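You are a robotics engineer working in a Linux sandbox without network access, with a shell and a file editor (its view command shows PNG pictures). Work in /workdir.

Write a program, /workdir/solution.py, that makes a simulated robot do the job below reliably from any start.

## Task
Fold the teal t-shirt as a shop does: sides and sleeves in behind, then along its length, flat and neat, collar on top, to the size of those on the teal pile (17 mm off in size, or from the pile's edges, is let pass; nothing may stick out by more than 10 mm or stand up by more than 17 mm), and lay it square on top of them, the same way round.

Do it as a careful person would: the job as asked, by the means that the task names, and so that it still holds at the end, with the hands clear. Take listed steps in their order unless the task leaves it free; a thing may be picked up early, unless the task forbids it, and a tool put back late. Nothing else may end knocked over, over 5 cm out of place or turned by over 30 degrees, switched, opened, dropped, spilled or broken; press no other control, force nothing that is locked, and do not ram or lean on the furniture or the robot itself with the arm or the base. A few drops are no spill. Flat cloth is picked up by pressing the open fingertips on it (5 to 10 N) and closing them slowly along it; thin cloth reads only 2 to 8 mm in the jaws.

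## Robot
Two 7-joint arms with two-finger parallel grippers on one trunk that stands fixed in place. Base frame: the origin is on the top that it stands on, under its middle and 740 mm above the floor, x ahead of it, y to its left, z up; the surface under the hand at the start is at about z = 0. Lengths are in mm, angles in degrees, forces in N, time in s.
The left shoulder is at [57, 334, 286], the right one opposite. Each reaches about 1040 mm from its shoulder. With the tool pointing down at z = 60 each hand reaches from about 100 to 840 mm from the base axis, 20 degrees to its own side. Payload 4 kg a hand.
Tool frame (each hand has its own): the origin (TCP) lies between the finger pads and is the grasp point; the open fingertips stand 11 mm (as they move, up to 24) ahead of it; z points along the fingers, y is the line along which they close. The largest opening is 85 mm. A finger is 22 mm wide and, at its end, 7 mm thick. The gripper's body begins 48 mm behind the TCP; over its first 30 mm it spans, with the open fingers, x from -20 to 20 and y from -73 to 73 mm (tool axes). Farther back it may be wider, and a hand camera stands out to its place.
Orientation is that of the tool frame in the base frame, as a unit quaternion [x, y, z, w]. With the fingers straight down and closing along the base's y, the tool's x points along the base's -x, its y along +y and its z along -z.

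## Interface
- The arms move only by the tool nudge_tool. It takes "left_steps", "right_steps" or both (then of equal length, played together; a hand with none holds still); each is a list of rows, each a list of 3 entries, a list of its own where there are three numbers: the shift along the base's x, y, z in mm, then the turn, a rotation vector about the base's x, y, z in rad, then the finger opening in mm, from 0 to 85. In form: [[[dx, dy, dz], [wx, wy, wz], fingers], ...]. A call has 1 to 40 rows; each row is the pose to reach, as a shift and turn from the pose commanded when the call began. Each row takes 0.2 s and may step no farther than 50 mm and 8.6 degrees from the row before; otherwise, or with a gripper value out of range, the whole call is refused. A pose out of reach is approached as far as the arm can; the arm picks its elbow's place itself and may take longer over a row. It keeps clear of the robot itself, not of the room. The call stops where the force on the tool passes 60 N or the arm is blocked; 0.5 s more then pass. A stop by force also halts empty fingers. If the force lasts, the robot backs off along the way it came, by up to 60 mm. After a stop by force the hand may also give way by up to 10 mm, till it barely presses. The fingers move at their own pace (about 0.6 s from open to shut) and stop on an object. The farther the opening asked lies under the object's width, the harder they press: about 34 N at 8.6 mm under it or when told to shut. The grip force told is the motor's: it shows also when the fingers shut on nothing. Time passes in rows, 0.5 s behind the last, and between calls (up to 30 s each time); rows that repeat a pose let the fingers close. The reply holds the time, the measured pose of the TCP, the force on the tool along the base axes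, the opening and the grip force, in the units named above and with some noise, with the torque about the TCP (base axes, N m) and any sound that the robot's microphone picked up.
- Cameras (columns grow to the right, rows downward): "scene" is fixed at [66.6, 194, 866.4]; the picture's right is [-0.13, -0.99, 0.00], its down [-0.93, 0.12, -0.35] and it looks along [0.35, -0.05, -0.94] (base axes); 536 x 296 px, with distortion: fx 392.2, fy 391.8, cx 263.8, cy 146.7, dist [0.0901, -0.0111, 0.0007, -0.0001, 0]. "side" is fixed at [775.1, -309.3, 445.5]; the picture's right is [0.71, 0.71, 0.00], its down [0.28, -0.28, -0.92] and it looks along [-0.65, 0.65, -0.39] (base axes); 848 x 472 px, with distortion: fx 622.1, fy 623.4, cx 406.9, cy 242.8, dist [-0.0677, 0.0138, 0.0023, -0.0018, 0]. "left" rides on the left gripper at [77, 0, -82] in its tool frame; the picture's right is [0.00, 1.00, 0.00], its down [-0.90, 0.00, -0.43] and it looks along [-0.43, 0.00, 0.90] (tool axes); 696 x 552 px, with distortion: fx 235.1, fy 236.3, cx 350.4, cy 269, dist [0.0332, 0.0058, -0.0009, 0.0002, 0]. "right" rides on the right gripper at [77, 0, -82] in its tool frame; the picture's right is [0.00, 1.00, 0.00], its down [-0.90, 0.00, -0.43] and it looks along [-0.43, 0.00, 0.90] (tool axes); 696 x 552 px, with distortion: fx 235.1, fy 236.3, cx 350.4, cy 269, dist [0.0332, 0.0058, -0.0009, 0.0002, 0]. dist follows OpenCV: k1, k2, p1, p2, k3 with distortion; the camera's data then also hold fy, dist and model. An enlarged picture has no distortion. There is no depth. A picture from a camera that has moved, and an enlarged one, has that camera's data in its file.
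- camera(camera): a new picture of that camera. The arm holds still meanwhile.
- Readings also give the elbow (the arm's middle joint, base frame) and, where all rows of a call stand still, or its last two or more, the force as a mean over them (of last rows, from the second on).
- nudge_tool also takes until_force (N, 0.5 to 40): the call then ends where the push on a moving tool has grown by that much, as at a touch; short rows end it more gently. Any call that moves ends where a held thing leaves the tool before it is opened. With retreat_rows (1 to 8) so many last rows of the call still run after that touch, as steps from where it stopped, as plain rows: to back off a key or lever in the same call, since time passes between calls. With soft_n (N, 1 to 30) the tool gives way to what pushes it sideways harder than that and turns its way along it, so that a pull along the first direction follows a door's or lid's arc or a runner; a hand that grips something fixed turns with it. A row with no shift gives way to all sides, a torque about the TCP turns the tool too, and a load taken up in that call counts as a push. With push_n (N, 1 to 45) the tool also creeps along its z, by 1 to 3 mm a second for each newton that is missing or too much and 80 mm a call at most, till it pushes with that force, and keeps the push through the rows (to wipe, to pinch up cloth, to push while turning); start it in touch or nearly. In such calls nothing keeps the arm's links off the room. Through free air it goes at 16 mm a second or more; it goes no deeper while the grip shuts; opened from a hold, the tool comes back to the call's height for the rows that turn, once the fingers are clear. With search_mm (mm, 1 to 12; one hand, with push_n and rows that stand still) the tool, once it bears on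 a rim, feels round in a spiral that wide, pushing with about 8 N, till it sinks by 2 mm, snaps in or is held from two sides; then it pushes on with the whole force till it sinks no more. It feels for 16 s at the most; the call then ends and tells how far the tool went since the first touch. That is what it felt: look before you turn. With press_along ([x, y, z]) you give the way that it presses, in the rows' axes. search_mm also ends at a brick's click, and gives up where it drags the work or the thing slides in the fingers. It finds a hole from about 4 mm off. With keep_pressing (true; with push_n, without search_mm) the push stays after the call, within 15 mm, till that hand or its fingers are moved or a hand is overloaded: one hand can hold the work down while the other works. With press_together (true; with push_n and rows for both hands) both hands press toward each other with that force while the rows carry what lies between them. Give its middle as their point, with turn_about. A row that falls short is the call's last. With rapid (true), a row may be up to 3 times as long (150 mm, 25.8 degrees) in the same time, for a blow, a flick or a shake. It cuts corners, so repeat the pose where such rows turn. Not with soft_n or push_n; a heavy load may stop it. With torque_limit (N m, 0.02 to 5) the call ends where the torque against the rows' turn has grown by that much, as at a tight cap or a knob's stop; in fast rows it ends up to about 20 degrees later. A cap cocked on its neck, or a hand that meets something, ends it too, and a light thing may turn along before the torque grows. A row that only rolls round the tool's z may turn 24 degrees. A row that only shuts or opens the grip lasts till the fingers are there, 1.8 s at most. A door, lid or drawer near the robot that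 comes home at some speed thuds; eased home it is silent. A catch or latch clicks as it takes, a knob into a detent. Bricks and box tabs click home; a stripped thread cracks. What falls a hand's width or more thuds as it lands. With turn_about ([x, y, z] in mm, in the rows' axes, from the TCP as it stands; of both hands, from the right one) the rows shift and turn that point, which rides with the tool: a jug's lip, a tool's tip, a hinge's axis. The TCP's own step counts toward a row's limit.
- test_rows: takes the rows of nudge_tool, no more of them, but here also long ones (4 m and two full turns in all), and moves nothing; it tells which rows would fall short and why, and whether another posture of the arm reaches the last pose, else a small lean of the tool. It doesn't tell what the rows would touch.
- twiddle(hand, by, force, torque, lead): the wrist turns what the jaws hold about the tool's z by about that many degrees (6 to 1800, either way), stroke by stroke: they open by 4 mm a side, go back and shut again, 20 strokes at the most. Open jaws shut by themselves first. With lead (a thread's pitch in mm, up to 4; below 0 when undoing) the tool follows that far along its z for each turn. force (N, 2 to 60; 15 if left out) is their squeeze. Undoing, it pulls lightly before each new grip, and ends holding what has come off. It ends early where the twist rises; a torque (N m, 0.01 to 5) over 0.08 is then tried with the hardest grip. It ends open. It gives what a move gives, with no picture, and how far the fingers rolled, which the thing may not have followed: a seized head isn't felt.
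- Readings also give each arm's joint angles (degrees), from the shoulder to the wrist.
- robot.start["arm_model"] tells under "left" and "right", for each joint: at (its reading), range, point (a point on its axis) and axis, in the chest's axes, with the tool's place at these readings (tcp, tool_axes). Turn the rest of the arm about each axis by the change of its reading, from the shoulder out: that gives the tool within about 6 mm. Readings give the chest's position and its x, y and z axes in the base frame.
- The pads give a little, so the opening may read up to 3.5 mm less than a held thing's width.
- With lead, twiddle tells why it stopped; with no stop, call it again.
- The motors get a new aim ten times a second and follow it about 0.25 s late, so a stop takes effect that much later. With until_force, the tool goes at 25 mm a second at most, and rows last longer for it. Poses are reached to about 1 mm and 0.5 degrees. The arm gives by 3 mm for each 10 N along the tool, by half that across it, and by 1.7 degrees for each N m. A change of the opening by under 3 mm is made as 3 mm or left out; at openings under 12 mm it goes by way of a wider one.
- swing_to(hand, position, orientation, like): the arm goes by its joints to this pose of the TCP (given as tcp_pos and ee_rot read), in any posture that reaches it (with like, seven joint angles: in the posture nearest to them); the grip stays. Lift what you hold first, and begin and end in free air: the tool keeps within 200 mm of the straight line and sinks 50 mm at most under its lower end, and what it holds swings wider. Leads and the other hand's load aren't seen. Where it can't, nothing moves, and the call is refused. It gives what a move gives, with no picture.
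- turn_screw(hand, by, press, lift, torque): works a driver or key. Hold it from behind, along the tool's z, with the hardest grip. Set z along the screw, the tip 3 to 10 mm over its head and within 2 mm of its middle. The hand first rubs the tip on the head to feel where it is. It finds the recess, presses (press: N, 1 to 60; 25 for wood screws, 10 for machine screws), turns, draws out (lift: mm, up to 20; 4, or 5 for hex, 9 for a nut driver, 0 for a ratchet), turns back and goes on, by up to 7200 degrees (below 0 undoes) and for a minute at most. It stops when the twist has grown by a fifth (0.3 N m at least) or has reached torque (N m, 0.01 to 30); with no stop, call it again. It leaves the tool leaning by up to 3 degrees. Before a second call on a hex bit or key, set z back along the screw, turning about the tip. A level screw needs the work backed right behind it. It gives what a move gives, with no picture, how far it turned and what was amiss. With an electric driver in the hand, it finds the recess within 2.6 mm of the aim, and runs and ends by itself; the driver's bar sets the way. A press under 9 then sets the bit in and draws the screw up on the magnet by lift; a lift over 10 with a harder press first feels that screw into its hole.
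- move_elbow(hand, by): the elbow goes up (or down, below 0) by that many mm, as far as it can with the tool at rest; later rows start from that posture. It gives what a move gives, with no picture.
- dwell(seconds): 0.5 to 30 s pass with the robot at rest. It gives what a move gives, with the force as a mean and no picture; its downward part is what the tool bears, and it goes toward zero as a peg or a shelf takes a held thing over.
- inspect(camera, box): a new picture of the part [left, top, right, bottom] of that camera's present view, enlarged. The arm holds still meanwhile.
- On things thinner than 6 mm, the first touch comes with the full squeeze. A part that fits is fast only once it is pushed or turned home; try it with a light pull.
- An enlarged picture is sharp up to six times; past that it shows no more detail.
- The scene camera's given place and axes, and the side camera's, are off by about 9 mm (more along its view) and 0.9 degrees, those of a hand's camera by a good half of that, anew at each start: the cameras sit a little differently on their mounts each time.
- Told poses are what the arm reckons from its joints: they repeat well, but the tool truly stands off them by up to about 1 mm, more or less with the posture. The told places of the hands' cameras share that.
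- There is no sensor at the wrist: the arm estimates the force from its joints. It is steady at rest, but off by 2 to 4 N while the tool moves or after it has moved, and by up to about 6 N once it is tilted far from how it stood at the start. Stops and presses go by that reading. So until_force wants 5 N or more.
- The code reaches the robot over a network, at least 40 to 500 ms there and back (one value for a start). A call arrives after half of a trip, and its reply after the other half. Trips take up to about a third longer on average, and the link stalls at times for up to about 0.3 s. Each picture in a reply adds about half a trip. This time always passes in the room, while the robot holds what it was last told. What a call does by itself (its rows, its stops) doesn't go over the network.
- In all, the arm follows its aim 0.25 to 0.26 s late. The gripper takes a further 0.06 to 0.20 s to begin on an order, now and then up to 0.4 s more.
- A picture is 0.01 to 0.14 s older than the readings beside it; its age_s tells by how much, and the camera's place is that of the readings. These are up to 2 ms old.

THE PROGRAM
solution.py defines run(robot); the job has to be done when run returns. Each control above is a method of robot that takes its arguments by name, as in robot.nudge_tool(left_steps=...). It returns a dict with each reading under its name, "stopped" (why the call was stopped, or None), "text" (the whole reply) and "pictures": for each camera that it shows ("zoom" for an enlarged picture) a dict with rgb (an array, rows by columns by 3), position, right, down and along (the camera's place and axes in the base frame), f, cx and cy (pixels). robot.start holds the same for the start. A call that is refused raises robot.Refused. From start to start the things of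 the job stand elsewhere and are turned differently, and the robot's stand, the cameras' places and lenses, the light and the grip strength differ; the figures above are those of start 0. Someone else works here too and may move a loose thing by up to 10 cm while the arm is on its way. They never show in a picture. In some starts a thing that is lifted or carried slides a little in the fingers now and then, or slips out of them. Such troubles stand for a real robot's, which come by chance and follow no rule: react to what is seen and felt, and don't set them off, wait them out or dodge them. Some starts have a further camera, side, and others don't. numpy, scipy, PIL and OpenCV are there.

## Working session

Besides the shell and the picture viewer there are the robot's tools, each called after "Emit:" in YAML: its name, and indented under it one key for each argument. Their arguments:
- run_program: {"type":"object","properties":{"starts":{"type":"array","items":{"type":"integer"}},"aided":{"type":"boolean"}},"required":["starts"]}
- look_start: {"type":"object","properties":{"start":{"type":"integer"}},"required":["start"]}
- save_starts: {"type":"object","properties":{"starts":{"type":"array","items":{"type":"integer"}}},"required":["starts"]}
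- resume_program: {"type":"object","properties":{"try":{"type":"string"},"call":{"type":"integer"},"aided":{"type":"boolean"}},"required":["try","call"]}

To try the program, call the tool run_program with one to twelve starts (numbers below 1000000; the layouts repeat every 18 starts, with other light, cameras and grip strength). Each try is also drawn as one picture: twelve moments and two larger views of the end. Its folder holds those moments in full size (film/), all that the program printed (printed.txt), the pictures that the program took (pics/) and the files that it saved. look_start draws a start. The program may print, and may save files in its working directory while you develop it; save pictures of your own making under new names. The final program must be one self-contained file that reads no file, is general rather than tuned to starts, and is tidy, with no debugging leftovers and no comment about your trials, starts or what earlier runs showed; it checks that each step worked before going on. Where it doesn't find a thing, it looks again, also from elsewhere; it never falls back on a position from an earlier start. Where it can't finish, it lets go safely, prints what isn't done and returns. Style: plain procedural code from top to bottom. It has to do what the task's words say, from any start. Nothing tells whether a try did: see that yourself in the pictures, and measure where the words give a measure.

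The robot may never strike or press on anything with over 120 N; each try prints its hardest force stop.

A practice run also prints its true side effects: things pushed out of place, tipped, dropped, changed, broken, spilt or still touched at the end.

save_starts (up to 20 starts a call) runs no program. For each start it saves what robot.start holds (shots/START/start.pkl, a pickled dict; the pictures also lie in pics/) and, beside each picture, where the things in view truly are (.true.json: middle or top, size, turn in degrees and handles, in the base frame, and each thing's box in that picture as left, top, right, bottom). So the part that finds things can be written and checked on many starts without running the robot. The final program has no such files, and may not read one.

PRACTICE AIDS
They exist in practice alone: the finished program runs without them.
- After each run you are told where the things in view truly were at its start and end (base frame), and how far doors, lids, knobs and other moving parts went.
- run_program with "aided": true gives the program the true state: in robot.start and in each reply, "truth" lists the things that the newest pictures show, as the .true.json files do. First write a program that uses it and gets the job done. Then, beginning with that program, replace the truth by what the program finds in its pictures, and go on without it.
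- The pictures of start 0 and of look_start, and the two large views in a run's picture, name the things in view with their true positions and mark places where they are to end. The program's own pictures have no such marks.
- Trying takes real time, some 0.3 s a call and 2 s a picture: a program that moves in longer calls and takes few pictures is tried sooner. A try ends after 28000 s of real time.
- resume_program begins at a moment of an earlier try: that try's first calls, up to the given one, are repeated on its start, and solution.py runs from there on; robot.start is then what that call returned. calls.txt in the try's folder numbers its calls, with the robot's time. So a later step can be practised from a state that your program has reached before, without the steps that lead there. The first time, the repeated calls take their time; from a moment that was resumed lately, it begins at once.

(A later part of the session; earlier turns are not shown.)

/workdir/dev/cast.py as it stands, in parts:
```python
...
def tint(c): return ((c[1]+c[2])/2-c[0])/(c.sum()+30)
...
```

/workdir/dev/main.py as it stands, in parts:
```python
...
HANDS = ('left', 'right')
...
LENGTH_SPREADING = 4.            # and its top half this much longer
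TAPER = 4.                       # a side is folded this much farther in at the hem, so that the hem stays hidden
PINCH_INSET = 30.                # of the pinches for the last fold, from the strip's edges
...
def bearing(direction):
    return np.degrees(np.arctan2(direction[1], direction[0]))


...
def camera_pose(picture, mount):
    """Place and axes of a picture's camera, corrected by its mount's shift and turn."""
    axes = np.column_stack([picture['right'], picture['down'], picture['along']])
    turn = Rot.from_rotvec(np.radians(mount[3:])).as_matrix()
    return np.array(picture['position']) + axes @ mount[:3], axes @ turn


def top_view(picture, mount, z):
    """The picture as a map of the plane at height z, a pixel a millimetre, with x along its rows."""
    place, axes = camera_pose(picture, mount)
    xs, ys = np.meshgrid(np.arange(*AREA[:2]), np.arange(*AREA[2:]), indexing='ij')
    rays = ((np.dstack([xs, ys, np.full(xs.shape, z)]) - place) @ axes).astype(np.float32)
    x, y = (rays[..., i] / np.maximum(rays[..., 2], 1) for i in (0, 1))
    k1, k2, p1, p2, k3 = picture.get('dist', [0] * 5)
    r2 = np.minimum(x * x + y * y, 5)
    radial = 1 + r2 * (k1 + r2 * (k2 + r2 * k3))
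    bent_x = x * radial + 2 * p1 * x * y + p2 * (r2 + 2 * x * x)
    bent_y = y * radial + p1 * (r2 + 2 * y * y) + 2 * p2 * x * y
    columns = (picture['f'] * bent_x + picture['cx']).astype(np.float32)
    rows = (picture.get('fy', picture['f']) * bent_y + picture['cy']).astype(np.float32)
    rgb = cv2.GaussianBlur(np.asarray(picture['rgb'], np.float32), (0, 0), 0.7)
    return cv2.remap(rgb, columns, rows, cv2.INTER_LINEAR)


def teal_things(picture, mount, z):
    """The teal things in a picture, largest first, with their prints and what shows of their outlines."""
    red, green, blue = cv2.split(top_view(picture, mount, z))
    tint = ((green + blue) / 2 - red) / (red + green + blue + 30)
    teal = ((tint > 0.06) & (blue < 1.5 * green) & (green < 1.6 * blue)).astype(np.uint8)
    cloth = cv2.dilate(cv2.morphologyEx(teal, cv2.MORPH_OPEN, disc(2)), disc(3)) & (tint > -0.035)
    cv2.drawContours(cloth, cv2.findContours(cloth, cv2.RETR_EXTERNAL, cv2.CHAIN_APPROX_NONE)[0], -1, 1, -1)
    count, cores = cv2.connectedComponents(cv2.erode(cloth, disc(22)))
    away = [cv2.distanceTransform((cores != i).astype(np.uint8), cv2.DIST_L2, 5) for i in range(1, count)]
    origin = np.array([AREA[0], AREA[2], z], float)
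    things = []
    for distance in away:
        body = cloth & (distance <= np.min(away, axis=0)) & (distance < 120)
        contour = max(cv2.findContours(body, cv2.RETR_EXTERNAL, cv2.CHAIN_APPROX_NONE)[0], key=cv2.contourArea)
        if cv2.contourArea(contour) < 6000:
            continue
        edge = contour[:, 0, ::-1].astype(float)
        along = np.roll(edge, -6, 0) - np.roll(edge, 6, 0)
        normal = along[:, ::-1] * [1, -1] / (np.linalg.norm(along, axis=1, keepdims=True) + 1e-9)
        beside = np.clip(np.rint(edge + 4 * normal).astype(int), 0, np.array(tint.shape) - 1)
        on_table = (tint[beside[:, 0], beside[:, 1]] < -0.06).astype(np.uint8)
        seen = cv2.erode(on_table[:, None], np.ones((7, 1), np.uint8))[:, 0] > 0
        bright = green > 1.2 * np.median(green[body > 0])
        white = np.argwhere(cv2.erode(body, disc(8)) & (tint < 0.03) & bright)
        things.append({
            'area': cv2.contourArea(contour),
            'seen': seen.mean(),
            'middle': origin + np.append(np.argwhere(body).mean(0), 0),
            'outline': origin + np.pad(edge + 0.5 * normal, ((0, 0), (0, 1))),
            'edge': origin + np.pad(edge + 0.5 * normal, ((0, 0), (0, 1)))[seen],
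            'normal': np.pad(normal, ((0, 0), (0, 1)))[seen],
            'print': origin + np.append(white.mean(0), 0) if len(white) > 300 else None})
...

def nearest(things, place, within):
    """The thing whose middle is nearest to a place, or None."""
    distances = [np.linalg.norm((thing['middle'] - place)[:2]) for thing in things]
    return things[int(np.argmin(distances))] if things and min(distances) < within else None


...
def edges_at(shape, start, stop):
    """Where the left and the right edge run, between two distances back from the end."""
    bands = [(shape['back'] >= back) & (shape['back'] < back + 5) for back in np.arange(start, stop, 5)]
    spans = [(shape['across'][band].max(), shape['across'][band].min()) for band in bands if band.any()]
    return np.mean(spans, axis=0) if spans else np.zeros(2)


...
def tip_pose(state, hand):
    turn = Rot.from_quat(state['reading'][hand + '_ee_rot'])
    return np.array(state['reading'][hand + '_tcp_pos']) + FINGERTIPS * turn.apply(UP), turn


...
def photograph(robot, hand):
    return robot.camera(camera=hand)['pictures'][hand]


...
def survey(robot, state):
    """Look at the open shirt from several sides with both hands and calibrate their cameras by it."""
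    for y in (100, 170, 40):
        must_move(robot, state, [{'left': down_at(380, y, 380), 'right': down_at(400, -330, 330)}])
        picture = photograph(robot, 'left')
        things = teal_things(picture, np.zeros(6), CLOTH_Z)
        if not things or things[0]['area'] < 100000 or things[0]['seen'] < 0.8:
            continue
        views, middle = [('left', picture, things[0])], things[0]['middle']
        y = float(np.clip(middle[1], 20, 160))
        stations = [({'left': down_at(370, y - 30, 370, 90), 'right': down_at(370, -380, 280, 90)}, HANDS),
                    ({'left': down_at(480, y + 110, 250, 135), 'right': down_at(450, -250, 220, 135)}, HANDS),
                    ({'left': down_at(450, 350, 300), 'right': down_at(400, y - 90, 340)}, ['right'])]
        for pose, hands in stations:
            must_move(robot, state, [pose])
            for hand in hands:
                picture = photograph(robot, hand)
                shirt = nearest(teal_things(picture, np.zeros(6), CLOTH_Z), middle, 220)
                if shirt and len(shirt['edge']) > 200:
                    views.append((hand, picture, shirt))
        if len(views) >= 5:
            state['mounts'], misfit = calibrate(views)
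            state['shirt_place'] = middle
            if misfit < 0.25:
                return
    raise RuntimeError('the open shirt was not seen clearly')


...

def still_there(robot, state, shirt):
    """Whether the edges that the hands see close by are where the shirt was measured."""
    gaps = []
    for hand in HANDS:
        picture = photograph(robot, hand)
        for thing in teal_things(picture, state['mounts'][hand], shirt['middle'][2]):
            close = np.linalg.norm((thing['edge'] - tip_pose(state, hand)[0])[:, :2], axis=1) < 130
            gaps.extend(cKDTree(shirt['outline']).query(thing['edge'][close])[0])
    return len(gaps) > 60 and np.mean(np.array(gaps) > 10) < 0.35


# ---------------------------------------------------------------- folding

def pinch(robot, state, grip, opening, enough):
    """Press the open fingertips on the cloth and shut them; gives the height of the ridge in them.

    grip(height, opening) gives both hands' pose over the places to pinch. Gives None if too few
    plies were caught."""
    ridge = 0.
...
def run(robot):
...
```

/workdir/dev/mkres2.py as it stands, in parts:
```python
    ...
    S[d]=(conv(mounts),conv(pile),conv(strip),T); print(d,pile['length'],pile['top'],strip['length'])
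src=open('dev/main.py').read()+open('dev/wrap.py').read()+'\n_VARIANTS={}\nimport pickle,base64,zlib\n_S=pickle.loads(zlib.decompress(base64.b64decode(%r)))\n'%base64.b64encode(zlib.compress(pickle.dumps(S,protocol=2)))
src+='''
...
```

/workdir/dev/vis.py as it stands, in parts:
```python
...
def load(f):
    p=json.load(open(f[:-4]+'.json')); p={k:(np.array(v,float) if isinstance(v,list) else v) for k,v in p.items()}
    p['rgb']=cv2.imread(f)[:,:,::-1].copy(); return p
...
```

View /tmp/f.png

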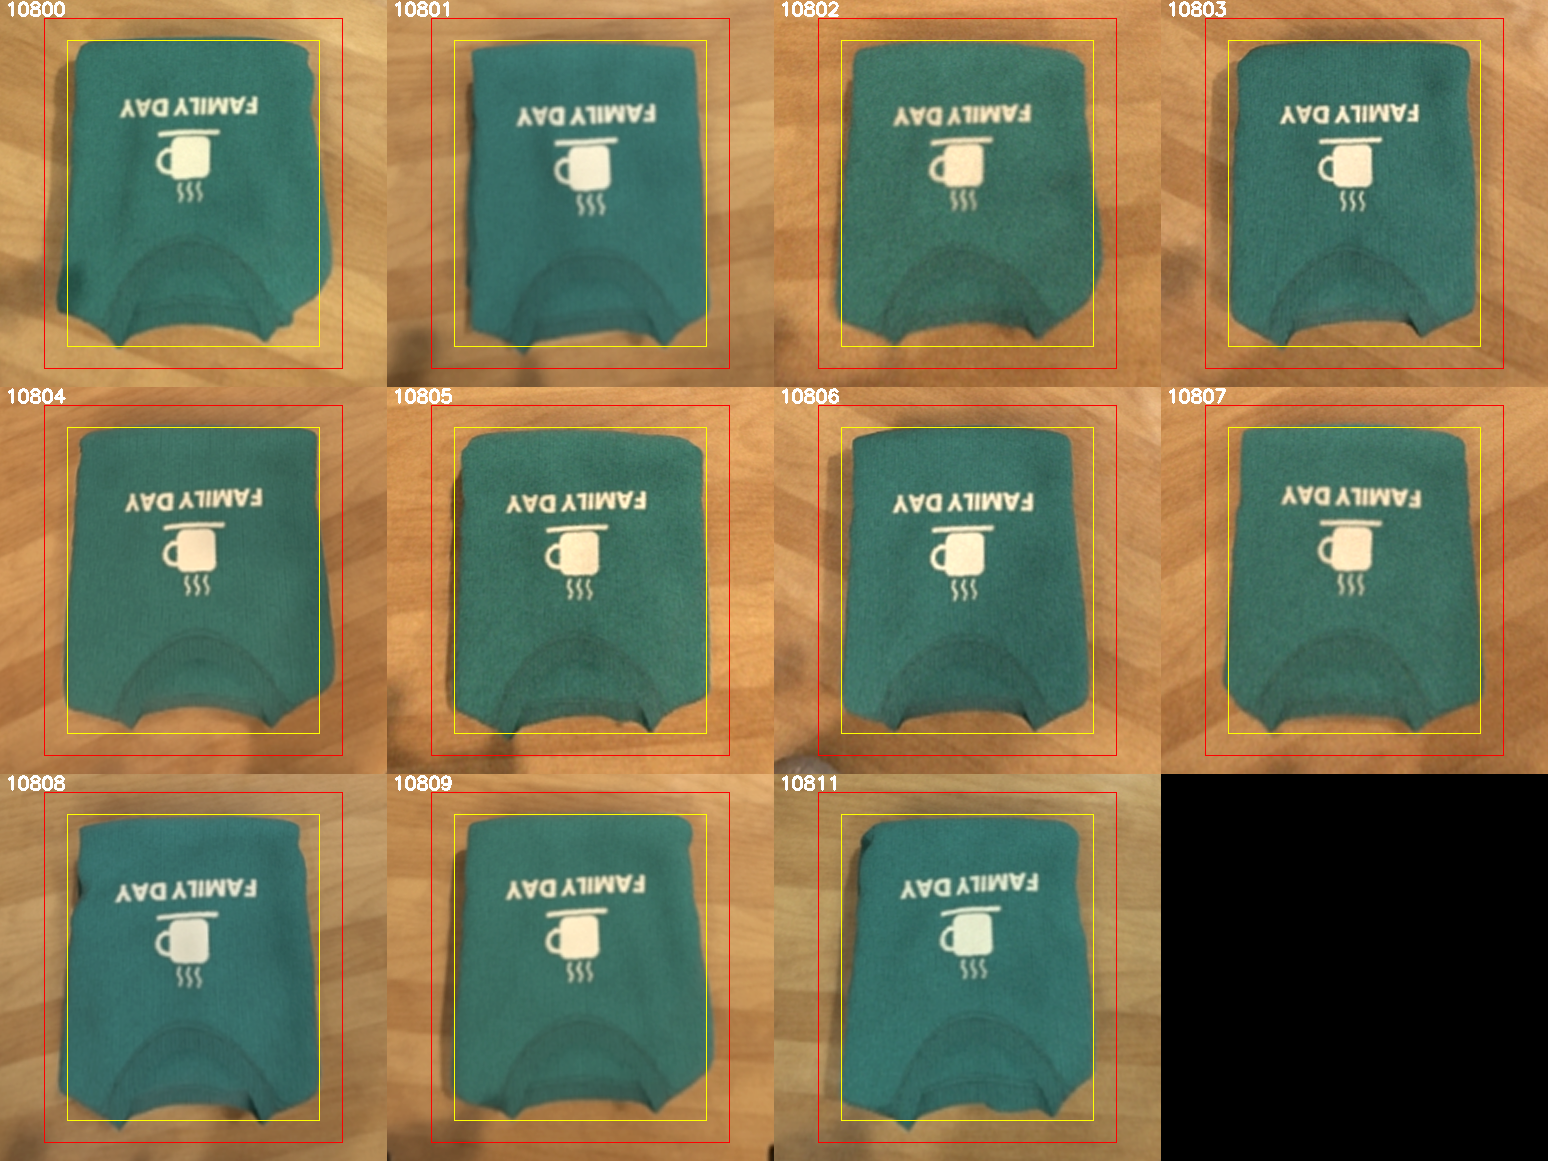

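```bash
cd /workdir && python3 - <<'E'
s=open('dev/main.py').read()
s=s.replace('''def top_view(picture, mount, z):
''','''def balanced(rgb):
    """A hand camera's picture without its colour cast, which shows on the gripper's black body below."""
    rgb = np.asarray(rgb, np.float32)
    middle = rgb.shape[1] // 2
    body = rgb[-80:-10, middle - 40:middle + 40].mean((0, 1)) + 15
    return rgb * (body.mean() / body)


def top_view(picture, mount, z):
''')
s=s.replace("cv2.GaussianBlur(np.asarray(picture['rgb'], np.float32), (0, 0), 0.7)","cv2.GaussianBlur(balanced(picture['rgb']), (0, 0), 0.7)")
s=s.replace("(tint > 0.06) & (blue < 1.5 * green) & (green < 1.6 * blue)","(tint > 0.095) & (blue < 1.7 * green) & (green < 1.4 * blue)")
s=s.replace("& (tint > -0.035)","& (tint > 0.015)")
s=s.replace("(tint[beside[:, 0], beside[:, 1]] < -0.06)","(tint[beside[:, 0], beside[:, 1]] < -0.04)")
s=s.replace("& (tint < 0.03) & bright","& (tint < 0.075) & bright")
s=s.replace("TAPER = 4. ","TAPER = 3. ")
open('dev/main.py','w').write(s)
E
cat > dev/replay.py <<'E'
# replay a run's pictures through a program with an ideal robot; log what it measures
import sys,glob,os,pickle,importlib,io,contextlib; sys.path.insert(0,'dev')
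import numpy as np, cv2
cv2.setNumThreads(1)
from vis import load
from scipy.spatial.transform import Rotation as Rot
from scipy.spatial import cKDTree
from multiprocessing import Pool
class Fake:
    class Refused(Exception): pass
    def __init__(s,d):
        F=[f for f in sorted(glob.glob(d+'/pics/*.png')) if not os.path.basename(f).startswith('000')]
        s.q={h:[f for f in F if f.endswith(h+'.png')] for h in ('left','right')}
        s.start={'stopped':None}
        for h in s.q: s.start.update({h+'_tcp_pos':np.array([400.,0,300]),h+'_ee_rot':np.array([0,1.,0,0]),h+'_finger_gap':6.})
        s.r=dict(s.start)
    def swing_to(s,hand,position,orientation,like):
        s.r=dict(s.r,**{hand+'_tcp_pos':np.array(position,float),hand+'_ee_rot':np.array(orientation)}); return s.r
    def nudge_tool(s,**k):
        s.r=dict(s.r)
        for h in s.q:
            if h+'_steps' in k:
                a,b,_=k[h+'_steps'][-1]; s.r[h+'_tcp_pos']=s.r[h+'_tcp_pos']+a
                s.r[h+'_ee_rot']=(Rot.from_rotvec(b)*Rot.from_quat(s.r[h+'_ee_rot'])).as_quat()
        return s.r
    def test_rows(s,**k): return {'text':''}
    def camera(s,camera):
        if not s.q[camera]: raise RuntimeError('no more pictures')
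        s.last=s.q[camera].pop(0); return {'pictures':{camera:load(s.last)}}
def one(a):
    name,d=a; M=importlib.import_module(name); M=importlib.reload(M); L=[]
    def wrap(n,f):
        g=getattr(M,n)
        def w(*a,**k):
            r=g(*a,**k); L.append((n,f(r,*a))); return r
        setattr(M,n,w)
    wrap('calibrate',lambda r,v:[len(v),r[1]])
    wrap('find_pile',lambda r,*a:[r['length'],r['width'],r['top'],r['end'][0],r['end'][1],M.bearing(r['ahead']),r['seen']])
    wrap('find_shirt',lambda r,*a:[r['length'],np.ptp(M.edges_at(r,20,150)),r['end'][0],r['end'][1],M.bearing(r['ahead']),r['seen'],(r['print']-r['end'])@r['side']])
    def still(robot,state,shirt):
        gaps=[]
        for hand in M.HANDS:
            p=M.photograph(robot,hand)
            for t in M.teal_things(p,state['mounts'][hand],shirt['middle'][2]):
                close=np.linalg.norm((t['edge']-M.tip_pose(state,hand)[0])[:,:2],axis=1)<130
                gaps.extend(cKDTree(shirt['outline']).query(t['edge'][close])[0])
        L.append(('still',[len(gaps),np.mean(np.array(gaps)>10)])); return True
    M.still_there=still
    wrap('moved_onto',lambda r,sh,e:[len(e),float(r is not sh)])
    o=io.StringIO()
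    with contextlib.redirect_stdout(o): M.run(Fake(d))
    return d,L,o.getvalue()
if __name__=='__main__':
    name=sys.argv[1]; D=[d for p in sys.argv[2:] for d in sorted(glob.glob('runs/'+p))]
    R=Pool(2).map(one,[(name,d) for d in D],1); pickle.dump(R,open('/tmp/rep_%s.pkl'%name,'wb'))
    for d,L,o in R: print(d[5:],[('%d/%.2f'%tuple(v)) for n,v in L if n in('still','calibrate','moved_onto')],o.strip()[:110])
E
S='053_start* 040_start7219 040_start7236 040_start7222 040_start7223 039_start7206 039_start7213 029_start5427 028_start5414 028_start5415 027_start5400 027_start5409 028_start5416'
set -f; time OMP_NUM_THREADS=1 OPENBLAS_NUM_THREADS=1 python3 dev/replay.py main053 $S; time OMP_NUM_THREADS=1 OPENBLAS_NUM_THREADS=1 python3 dev/replay.py main $S
```

```text
053_start10800 ['6/0.00', '420/0.07', '375/0.00', '460/0.11', '876/0.00'] Not done as asked: the shirt lies on the pile, but its width is +19 mm off the pile's
053_start10801 ['6/0.00', '459/0.16', '404/0.08', '456/0.11', '713/0.00'] The shirt is folded and lies square on the pile.
053_start10802 ['6/0.00', '516/0.24', '503/0.29', '561/0.24', '638/0.00'] The shirt is folded and lies square on the pile.
053_start10803 ['6/0.00', '397/0.03', '378/0.00', '465/0.12', '766/0.00'] The shirt is folded and lies square on the pile.
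053_start10804 ['6/0.00', '513/0.23', '470/0.21', '506/0.19', '526/0.00'] The shirt is folded and lies square on the pile.
053_start10805 ['6/0.00', '503/0.24', '493/0.23', '503/0.18', '604/0.00'] The shirt is folded and lies square on the pile.
053_start10806 ['6/0.00', '491/0.23', '528/0.25', '500/0.16', '365/0.00'] The shirt is folded and lies square on the pile.
053_start10807 ['6/0.00', '537/0.29', '508/0.26', '487/0.16', '684/0.00'] The shirt is folded and lies square on the pile.
053_start10808 ['6/0.00', '429/0.12', '417/0.07', '459/0.09', '906/0.00'] The shirt is folded and lies square on the pile.
053_start10809 ['6/0.01', '478/0.23', '482/0.22', '466/0.12', '732/0.00'] The shirt is folded and lies square on the pile.
053_start10810 ['6/0.04', '689/0.43', '676/0.42', '654/0.42', '700/0.44'] Not done: the shirt is not folded onto the pile, because the right side and sleeve could not be folded in
053_start10811 ['6/0.00', '423/0.10', '409/0.06', '419/0.01', '696/0.00'] The shirt is folded and lies square on the pile.
040_start7219 ['6/0.00', '495/0.23', '522/0.25', '616/0.27', '597/0.00'] The shirt is folded and lies square on the pile.
040_start7236 ['6/0.00', '469/0.18', '443/0.14', '416/0.02', '580/0.00'] The shirt is folded and lies square on the pile.
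040_start7222 ['6/0.00', '386/0.00', '370/0.00', '466/0.11', '802/0.00'] The shirt is folded and lies square on the pile.
040_start7223 ['6/0.00', '459/0.17', '398/0.02', '465/0.14', '727/0.00'] The shirt is folded and lies square on the pile.
039_start7206 ['6/0.00', '540/0.29', '548/0.29', '533/0.23', '381/0.00'] The shirt is folded and lies square on the pile.
039_start7213 ['6/0.00', '412/0.09', '419/0.07', '416/0.01', '938/0.00'] The shirt is folded and lies square on the pile.
029_start5427 ['6/0.00', '492/0.22', '501/0.23', '579/0.22', '532/0.00'] The shirt is folded and lies square on the pile.
028_start5414 ['6/0.00', '682/0.23', '492/0.23', '571/0.23', '563/0.00'] Not done as asked: the shirt lies on the pile, but its left edge is +17 mm off the pile's; its width is +23 mm
028_start5415 ['6/0.00', '443/0.14', '418/0.10', '406/0.00', '585/0.00'] The shirt is folded and lies square on the pile.
027_start5400 ['6/0.00', '541/0.28', '537/0.30', '608/0.27', '523/0.00'] The shirt is folded and lies square on the pile.
027_start5409 ['6/0.00', '393/0.04', '379/0.01', '409/0.00', '782/0.00'] The shirt is folded and lies square on the pile.
028_start5416 ['6/0.00', '520/0.25', '507/0.24', '571/0.24', '698/0.00'] The shirt is folded and lies square on the pile.
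053_start10800 ['5/0.00', '452/0.15', '396/0.08', '412/0.00', '677/0.00'] Not done as asked: the shirt lies on the pile, but its width is +19 mm off the pile's
053_start10801 ['6/0.00', '391/0.05', '378/0.01', '418/0.01', '607/0.00'] The shirt is folded and lies square on the pile.
053_start10802 ['6/0.00', '446/0.13', '373/0.05', '408/0.00', '633/0.00'] The shirt is folded and lies square on the pile.
053_start10803 ['6/0.00', '305/0.05', '296/0.05', '414/0.02', '759/0.00'] The shirt is folded and lies square on the pile.
053_start10804 ['6/0.01', '414/0.07', '372/0.01', '415/0.01', '475/0.00'] The shirt is folded and lies square on the pile.
053_start10805 ['6/0.02', '411/0.09', '379/0.00', '413/0.00', '553/0.00'] The shirt is folded and lies square on the pile.
053_start10806 ['6/0.04', '406/0.10', '422/0.08', '422/0.01', '362/0.00'] The shirt is folded and lies square on the pile.
053_start10807 ['6/0.00', '435/0.13', '389/0.05', '419/0.01', '541/0.00'] The shirt is folded and lies square on the pile.
053_start10808 ['5/0.00', '380/0.01', '387/0.00', '428/0.02', '609/0.00'] The shirt is folded and lies square on the pile.
053_start10809 ['6/0.00', '398/0.09', '380/0.01', '415/0.00', '586/0.00'] The shirt is folded and lies square on the pile.
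053_start10810 ['6/0.00', '479/0.19', '482/0.21', '486/0.21', '487/0.22'] Not done: the shirt is not folded onto the pile, because the right side and sleeve could not be folded in
053_start10811 ['6/0.00', '389/0.15', '234/0.00', '331/0.01', '733/0.00'] The shirt is folded and lies square on the pile.
040_start7219 ['5/0.03', '488/0.19', '490/0.26', '403/0.00', '837/0.00'] The shirt is folded and lies square on the pile.
040_start7236 ['6/0.00', '385/0.01', '391/0.01', '408/0.01', '480/0.00'] The shirt is folded and lies square on the pile.
040_start7222 ['6/0.01', '382/0.00', '366/0.00', '419/0.01', '580/0.00'] The shirt is folded and lies square on the pile.
040_start7223 ['6/0.00', '224/0.00', '223/0.00', '252/0.00', '148/0.00'] The shirt is folded and lies square on the pile.
039_start7206 ['6/0.00', '398/0.07', '410/0.06', '415/0.00', '369/0.00'] The shirt is folded and lies square on the pile.
039_start7213 ['5/0.00', '398/0.07', '389/0.01', '419/0.01', '652/0.00'] The shirt is folded and lies square on the pile.
029_start5427 ['5/0.02', '463/0.18', '301/0.06', '408/0.00', '743/0.00'] The shirt is folded and lies square on the pile.
028_start5414 ['6/0.00', '608/0.21', '479/0.22', '404/0.00', '565/0.00'] Not done as asked: the shirt lies on the pile, but its left edge is +18 mm off the pile's; its width is +24 mm
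028_start5415 ['6/0.00', '222/0.00', '220/0.00', '228/0.00', '210/0.00'] The shirt is folded and lies square on the pile.
027_start5400 ['6/0.02', '476/0.19', '416/0.09', '422/0.02', '514/0.00'] The shirt is folded and lies square on the pile.
027_start5409 ['6/0.14', '388/0.02', '382/0.00', '324/0.00', '620/0.00'] The shirt is folded and lies square on the pile.
028_start5416 ['6/0.00', '429/0.10', '391/0.02', '417/0.02', '611/0.00'] The shirt is folded and lies square on the pile.
real	2m39.392s
user	4m20.472s
sys	0m47.638s

real	2m50.422s
user	4m19.216s
sys	1m6.770s
```

```bash
cd /workdir && cp dev/main053.py dev/main.py && python3 - <<'E'
s=open('dev/main.py').read()
s=s.replace('''def nearest(things, place, within):
''','''def edges_near(picture, mount, z):
    """The teal edges in a close view, without those that run along the hand's own fingers."""
    points = np.vstack([np.zeros((0, 3))] + [thing['edge'] for thing in teal_things(picture, mount, z)])
    place, axes = camera_pose(picture, mount)
    right, down, along = ((points - place) @ axes).T
    return points[(down < 0.04 * along) | (np.abs(right) > 0.3 * along + 1.6 * down)]


def nearest(things, place, within):
''')
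s=s.replace('''        picture = photograph(robot, hand)
        for thing in teal_things(picture, state['mounts'][hand], shirt['middle'][2]):
            close = np.linalg.norm((thing['edge'] - tip_pose(state, hand)[0])[:, :2], axis=1) < 130
            gaps.extend(cKDTree(shirt['outline']).query(thing['edge'][close])[0])
''','''        edges = edges_near(photograph(robot, hand), state['mounts'][hand], shirt['middle'][2])
        close = np.linalg.norm((edges - tip_pose(state, hand)[0])[:, :2], axis=1) < 130
        gaps.extend(cKDTree(shirt['outline']).query(edges[close])[0])
''')
s=s.replace("(tint > 0.06) &","(tint > 0.05) &")
s=s.replace("TAPER = 4. ","TAPER = 3. ")
open('dev/main.py','w').write(s)
r=open('dev/replay.py').read()
r=r.replace('''            for t in M.teal_things(p,state['mounts'][hand],shirt['middle'][2]):
''','''            for t in ([{'edge':M.edges_near(p,state['mounts'][hand],shirt['middle'][2])}] if hasattr(M,'edges_near') else M.teal_things(p,state['mounts'][hand],shirt['middle'][2])):
''')
open('dev/replay.py','w').write(r)
E
S='053_start* 040_start7219 040_start7236 040_start7222 040_start7223 039_start7206 039_start7213 029_start5427 028_start5414 028_start5415 027_start5400 027_start5409 028_start5416'
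set -f; time OMP_NUM_THREADS=1 OPENBLAS_NUM_THREADS=1 python3 dev/replay.py main $S; python3 - <<'E'
import pickle,numpy as np
A,B=(pickle.load(open('/tmp/rep_%s.pkl'%n,'rb')) for n in ('main053','main'))
np.set_printoptions(precision=2,suppress=True,linewidth=150)
for key in ('find_pile','find_shirt'):
    D=np.array([np.array(v2)-np.array(v1) for (d,L1,_),(d2,L2,_) in zip(A,B) for (n1,v1),(n2,v2) in zip(L1,L2) if n1==n2==key])
    print(key,len(D),'mean',D.mean(0),'sd',D.std(0),'max',abs(D).max(0))
    V=np.array([v for d,L,_ in B for n,v in L if n==key]); print('   mean',V.mean(0),'min',V.min(0),'max',V.max(0))
E
```

```text
053_start10800 ['6/0.00', '253/0.00', '243/0.00', '247/0.00', '951/0.00'] Not done as asked: the shirt lies on the pile, but its width is +20 mm off the pile's
053_start10801 ['6/0.00', '238/0.00', '228/0.00', '245/0.00', '829/0.00'] The shirt is folded and lies square on the pile.
053_start10802 ['6/0.00', '246/0.00', '229/0.00', '246/0.00', '693/0.00'] The shirt is folded and lies square on the pile.
053_start10803 ['6/0.00', '246/0.00', '239/0.00', '250/0.00', '833/0.00'] The shirt is folded and lies square on the pile.
053_start10804 ['6/0.00', '260/0.00', '244/0.00', '247/0.00', '562/0.00'] The shirt is folded and lies square on the pile.
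053_start10805 ['6/0.00', '224/0.00', '234/0.00', '248/0.00', '877/0.00'] The shirt is folded and lies square on the pile.
053_start10806 ['6/0.00', '236/0.00', '246/0.00', '251/0.00', '364/0.00'] The shirt is folded and lies square on the pile.
053_start10807 ['6/0.00', '243/0.00', '237/0.00', '253/0.03', '771/0.00'] The shirt is folded and lies square on the pile.
053_start10808 ['6/0.00', '218/0.00', '232/0.00', '252/0.00', '950/0.00'] The shirt is folded and lies square on the pile.
053_start10809 ['6/0.03', '261/0.00', '258/0.00', '247/0.00', '759/0.00'] The shirt is folded and lies square on the pile.
053_start10810 ['6/0.00', '241/0.00', '236/0.00', '236/0.00', '239/0.00'] Not done: the shirt is not folded onto the pile, because the right side and sleeve could not be folded in
053_start10811 ['6/0.00', '258/0.00', '249/0.00', '254/0.00', '932/0.00'] The shirt is folded and lies square on the pile.
040_start7219 ['6/0.00', '238/0.00', '256/0.00', '289/0.13', '597/0.00'] The shirt is folded and lies square on the pile.
040_start7236 ['6/0.00', '222/0.00', '243/0.00', '250/0.00', '650/0.00'] The shirt is folded and lies square on the pile.
040_start7222 ['6/0.01', '259/0.00', '243/0.00', '249/0.00', '810/0.00'] The shirt is folded and lies square on the pile.
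040_start7223 ['6/0.00', '252/0.00', '246/0.00', '250/0.01', '899/0.00'] The shirt is folded and lies square on the pile.
039_start7206 ['6/0.00', '236/0.00', '244/0.00', '245/0.00', '393/0.00'] The shirt is folded and lies square on the pile.
039_start7213 ['6/0.00', '239/0.00', '243/0.00', '250/0.00', '972/0.00'] The shirt is folded and lies square on the pile.
029_start5427 ['6/0.00', '262/0.00', '267/0.00', '280/0.11', '543/0.00'] The shirt is folded and lies square on the pile.
028_start5414 ['6/0.00', '354/0.00', '255/0.00', '250/0.01', '566/0.00'] Not done as asked: the shirt lies on the pile, but its left edge is +18 mm off the pile's; its width is +23 mm
028_start5415 ['6/0.00', '187/0.00', '226/0.00', '252/0.00', '599/0.00'] The shirt is folded and lies square on the pile.
027_start5400 ['6/0.00', '230/0.00', '237/0.00', '261/0.05', '523/0.00'] The shirt is folded and lies square on the pile.
027_start5409 ['6/0.00', '262/0.00', '263/0.00', '253/0.00', '815/0.00'] The shirt is folded and lies square on the pile.
028_start5416 ['6/0.00', '258/0.00', '251/0.00', '256/0.04', '792/0.00'] The shirt is folded and lies square on the pile.
find_pile 47 mean [ 0.01 -0.01  0.02  0.07 -0.05  0.01 -0.  ] sd [0.17 0.13 0.31 0.16 0.2  0.04 0.  ] max [0.45 0.38 1.02 0.68 0.7  0.14 0.  ]
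   mean [ 221.44  186.17   37.15  458.57 -344.7     4.4     1.  ] min [ 219.42  183.1    33.77  409.08 -414.93  -28.6     0.98] max [ 225.75  189.59   39.62  527.34 -260.52   32.34    1.  ]
find_shirt 135 mean [0.54 0.09 0.14 0.02 0.01 0.   0.  ] sd [0.45 0.09 0.08 0.08 0.02 0.   0.08] max [1.45 0.32 0.48 0.25 0.08 0.02 0.31]
   mean [441.14 245.01 596.05  69.29   0.96   1.   -13.48] min [431.41 146.23 529.16 -11.08  -9.13   0.99 -43.92] max [449.12 333.15 623.33 149.04   8.63   1.     6.61]
real	3m6.478s
user	4m33.364s
sys	1m21.192s
```

```bash
cd /workdir && cat > /tmp/sens.py <<'E'
import sys,glob,pickle,os; sys.path.insert(0,'dev')
import replay, importlib, io, contextlib, numpy as np
from scipy.spatial import cKDTree
from multiprocessing import Pool
def one(d):
    import main as M; M=importlib.reload(M); L=[]
    m=pickle.load(open(d+'/state.pkl','rb'))[0]
    M.calibrate=lambda v:(m,0.)
    def still(robot,state,shirt):
        E=[]
        for hand in M.HANDS:
            e=M.edges_near(M.photograph(robot,hand),state['mounts'][hand],shirt['middle'][2])
            E.append((e,M.tip_pose(state,hand)[0]))
        L.append((E,shirt['outline'])); return True
    M.still_there=still
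    with contextlib.redirect_stdout(io.StringIO()): M.run(replay.Fake(d))
    return L
if __name__=='__main__':
    D=sorted(glob.glob('runs/053_start*'))[:10]+['runs/040_start7219','runs/029_start5427','runs/040_start7239','runs/040_start7238']
    pickle.dump(Pool(2).map(one,D,1),open('/tmp/sens.pkl','wb'))
E
OMP_NUM_THREADS=1 OPENBLAS_NUM_THREADS=1 python3 /tmp/sens.py; cat > /tmp/sens2.py <<'E'
import pickle,numpy as np
from scipy.spatial import cKDTree
R=pickle.load(open('/tmp/sens.pkl','rb'))
for near in (130,200):
 for gap,lim in ((10,.35),(8,.25),(7,.25),(8,.2)):
  for k in range(3):
    out=[]
    for r in (0,12,20,30,50,80):
        S=[]
        for L in R:
            E,o=L[k]; pts=np.vstack([e[np.linalg.norm((e-t)[:,:2],axis=1)<near] for e,t in E]); T=cKDTree(o)
            for a in np.arange(0,360,22.5): S.append(np.mean(T.query(pts+r*np.array([np.cos(np.radians(a)),np.sin(np.radians(a)),0]))[0]>gap))
        out.append('%.2f'%np.mean(np.array(S)>=lim)+(' (max %.2f)'%max(S) if r==0 else ''))
    print(near,gap,lim,k,out)
E
python3 /tmp/sens2.py
```

```text
130 10 0.35 0 ['0.00 (max 0.00)', '0.40', '0.67', '0.82', '0.88', '0.94']
130 10 0.35 1 ['0.00 (max 0.00)', '0.48', '0.69', '0.83', '0.88', '0.97']
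130 10 0.35 2 ['0.00 (max 0.16)', '0.42', '0.66', '0.83', '0.88', '0.89']
130 8 0.25 0 ['0.00 (max 0.00)', '0.64', '0.85', '0.97', '0.99', '1.00']
130 8 0.25 1 ['0.00 (max 0.00)', '0.68', '0.87', '0.93', '0.98', '1.00']
130 8 0.25 2 ['0.00 (max 0.16)', '0.59', '0.79', '0.87', '0.89', '0.92']
130 7 0.25 0 ['0.00 (max 0.00)', '0.71', '0.88', '0.99', '1.00', '1.00']
130 7 0.25 1 ['0.00 (max 0.00)', '0.72', '0.88', '0.95', '0.98', '1.00']
130 7 0.25 2 ['0.00 (max 0.16)', '0.64', '0.84', '0.88', '0.90', '0.92']
130 8 0.2 0 ['0.00 (max 0.00)', '0.66', '0.87', '0.98', '1.00', '1.00']
130 8 0.2 1 ['0.00 (max 0.00)', '0.71', '0.92', '0.98', '1.00', '1.00']
130 8 0.2 2 ['0.00 (max 0.16)', '0.61', '0.81', '0.88', '0.90', '0.92']
200 10 0.35 0 ['0.00 (max 0.00)', '0.40', '0.67', '0.89', '0.97', '0.99']
200 10 0.35 1 ['0.00 (max 0.02)', '0.43', '0.96', '1.00', '1.00', '1.00']
200 10 0.35 2 ['0.00 (max 0.06)', '0.44', '0.67', '0.83', '0.89', '0.90']
200 8 0.25 0 ['0.00 (max 0.00)', '0.65', '0.91', '1.00', '1.00', '1.00']
200 8 0.25 1 ['0.00 (max 0.07)', '0.91', '1.00', '1.00', '1.00', '1.00']
200 8 0.25 2 ['0.00 (max 0.06)', '0.61', '0.80', '0.87', '0.89', '0.94']
200 7 0.25 0 ['0.00 (max 0.00)', '0.73', '0.94', '1.00', '1.00', '1.00']
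200 7 0.25 1 ['0.00 (max 0.16)', '0.97', '1.00', '1.00', '1.00', '1.00']
200 7 0.25 2 ['0.00 (max 0.06)', '0.67', '0.83', '0.88', '0.90', '0.94']
200 8 0.2 0 ['0.00 (max 0.00)', '0.68', '0.92', '1.00', '1.00', '1.00']
200 8 0.2 1 ['0.00 (max 0.07)', '0.95', '1.00', '1.00', '1.00', '1.00']
200 8 0.2 2 ['0.00 (max 0.06)', '0.62', '0.82', '0.88', '0.89', '0.95']
```

```bash
cd /workdir && python3 - <<'E'
s=open('dev/main.py').read()
old=s[s.index('def still_there'):s.index('# ---------------------------------------------------------------- folding')]
new='''def still_there(robot, state, shirt):
    """Whether the edges that the hands see close by are where the shirt was measured.

    A place that was doubted once and has been measured the same again is trusted."""
    if np.linalg.norm(state.pop('doubted', np.inf) - shirt['end']) < 4:
        return True
    gaps = []
    for hand in HANDS:
        edges = edges_near(photograph(robot, hand), state['mounts'][hand], shirt['middle'][2])
        close = np.linalg.norm((edges - tip_pose(state, hand)[0])[:, :2], axis=1) < 200
        gaps.extend(cKDTree(shirt['outline']).query(edges[close])[0])
    if len(gaps) > 60 and np.mean(np.array(gaps) > 8) < 0.25:
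        return True
    state['doubted'] = shirt['end']
    return False


'''
s=s.replace(old,new)
open('dev/main.py','w').write(s)
E
diff dev/main053.py dev/main.py; awk 'length>120' dev/main.py; cp dev/main.py solution.py; cp dev/main.py dev/main054.py
python3 - <<'E'
import sys; sys.path.insert(0,'dev')
import replay, main
main.run(replay.Fake('runs/053_start10803'))
E
```

```text
29c29
< TAPER = 4.                       # a side is folded this much farther in at the hem, so that the hem stays hidden
---
> TAPER = 3.                       # a side is folded this much farther in at the hem, so that the hem stays hidden
77c77
<     teal = ((tint > 0.06) & (blue < 1.5 * green) & (green < 1.6 * blue)).astype(np.uint8)
---
>     teal = ((tint > 0.05) & (blue < 1.5 * green) & (green < 1.6 * blue)).astype(np.uint8)
107a108,115
> def edges_near(picture, mount, z):
>     """The teal edges in a close view, without those that run along the hand's own fingers."""
>     points = np.vstack([np.zeros((0, 3))] + [thing['edge'] for thing in teal_things(picture, mount, z)])
>     place, axes = camera_pose(picture, mount)
>     right, down, along = ((points - place) @ axes).T
>     return points[(down < 0.04 * along) | (np.abs(right) > 0.3 * along + 1.6 * down)]
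> 
> 
389c397,401
<     """Whether the edges that the hands see close by are where the shirt was measured."""
---
>     """Whether the edges that the hands see close by are where the shirt was measured.
> 
>     A place that was doubted once and has been measured the same again is trusted."""
>     if np.linalg.norm(state.pop('doubted', np.inf) - shirt['end']) < 4:
>         return True
392,396c404,410
<         picture = photograph(robot, hand)
<         for thing in teal_things(picture, state['mounts'][hand], shirt['middle'][2]):
<             close = np.linalg.norm((thing['edge'] - tip_pose(state, hand)[0])[:, :2], axis=1) < 130
<             gaps.extend(cKDTree(shirt['outline']).query(thing['edge'][close])[0])
<     return len(gaps) > 60 and np.mean(np.array(gaps) > 10) < 0.35
---
>         edges = edges_near(photograph(robot, hand), state['mounts'][hand], shirt['middle'][2])
>         close = np.linalg.norm((edges - tip_pose(state, hand)[0])[:, :2], axis=1) < 200
>         gaps.extend(cKDTree(shirt['outline']).query(edges[close])[0])
>     if len(gaps) > 60 and np.mean(np.array(gaps) > 8) < 0.25:
>         return True
>     state['doubted'] = shirt['end']
>     return False
The shirt is folded and lies square on the pile.
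```

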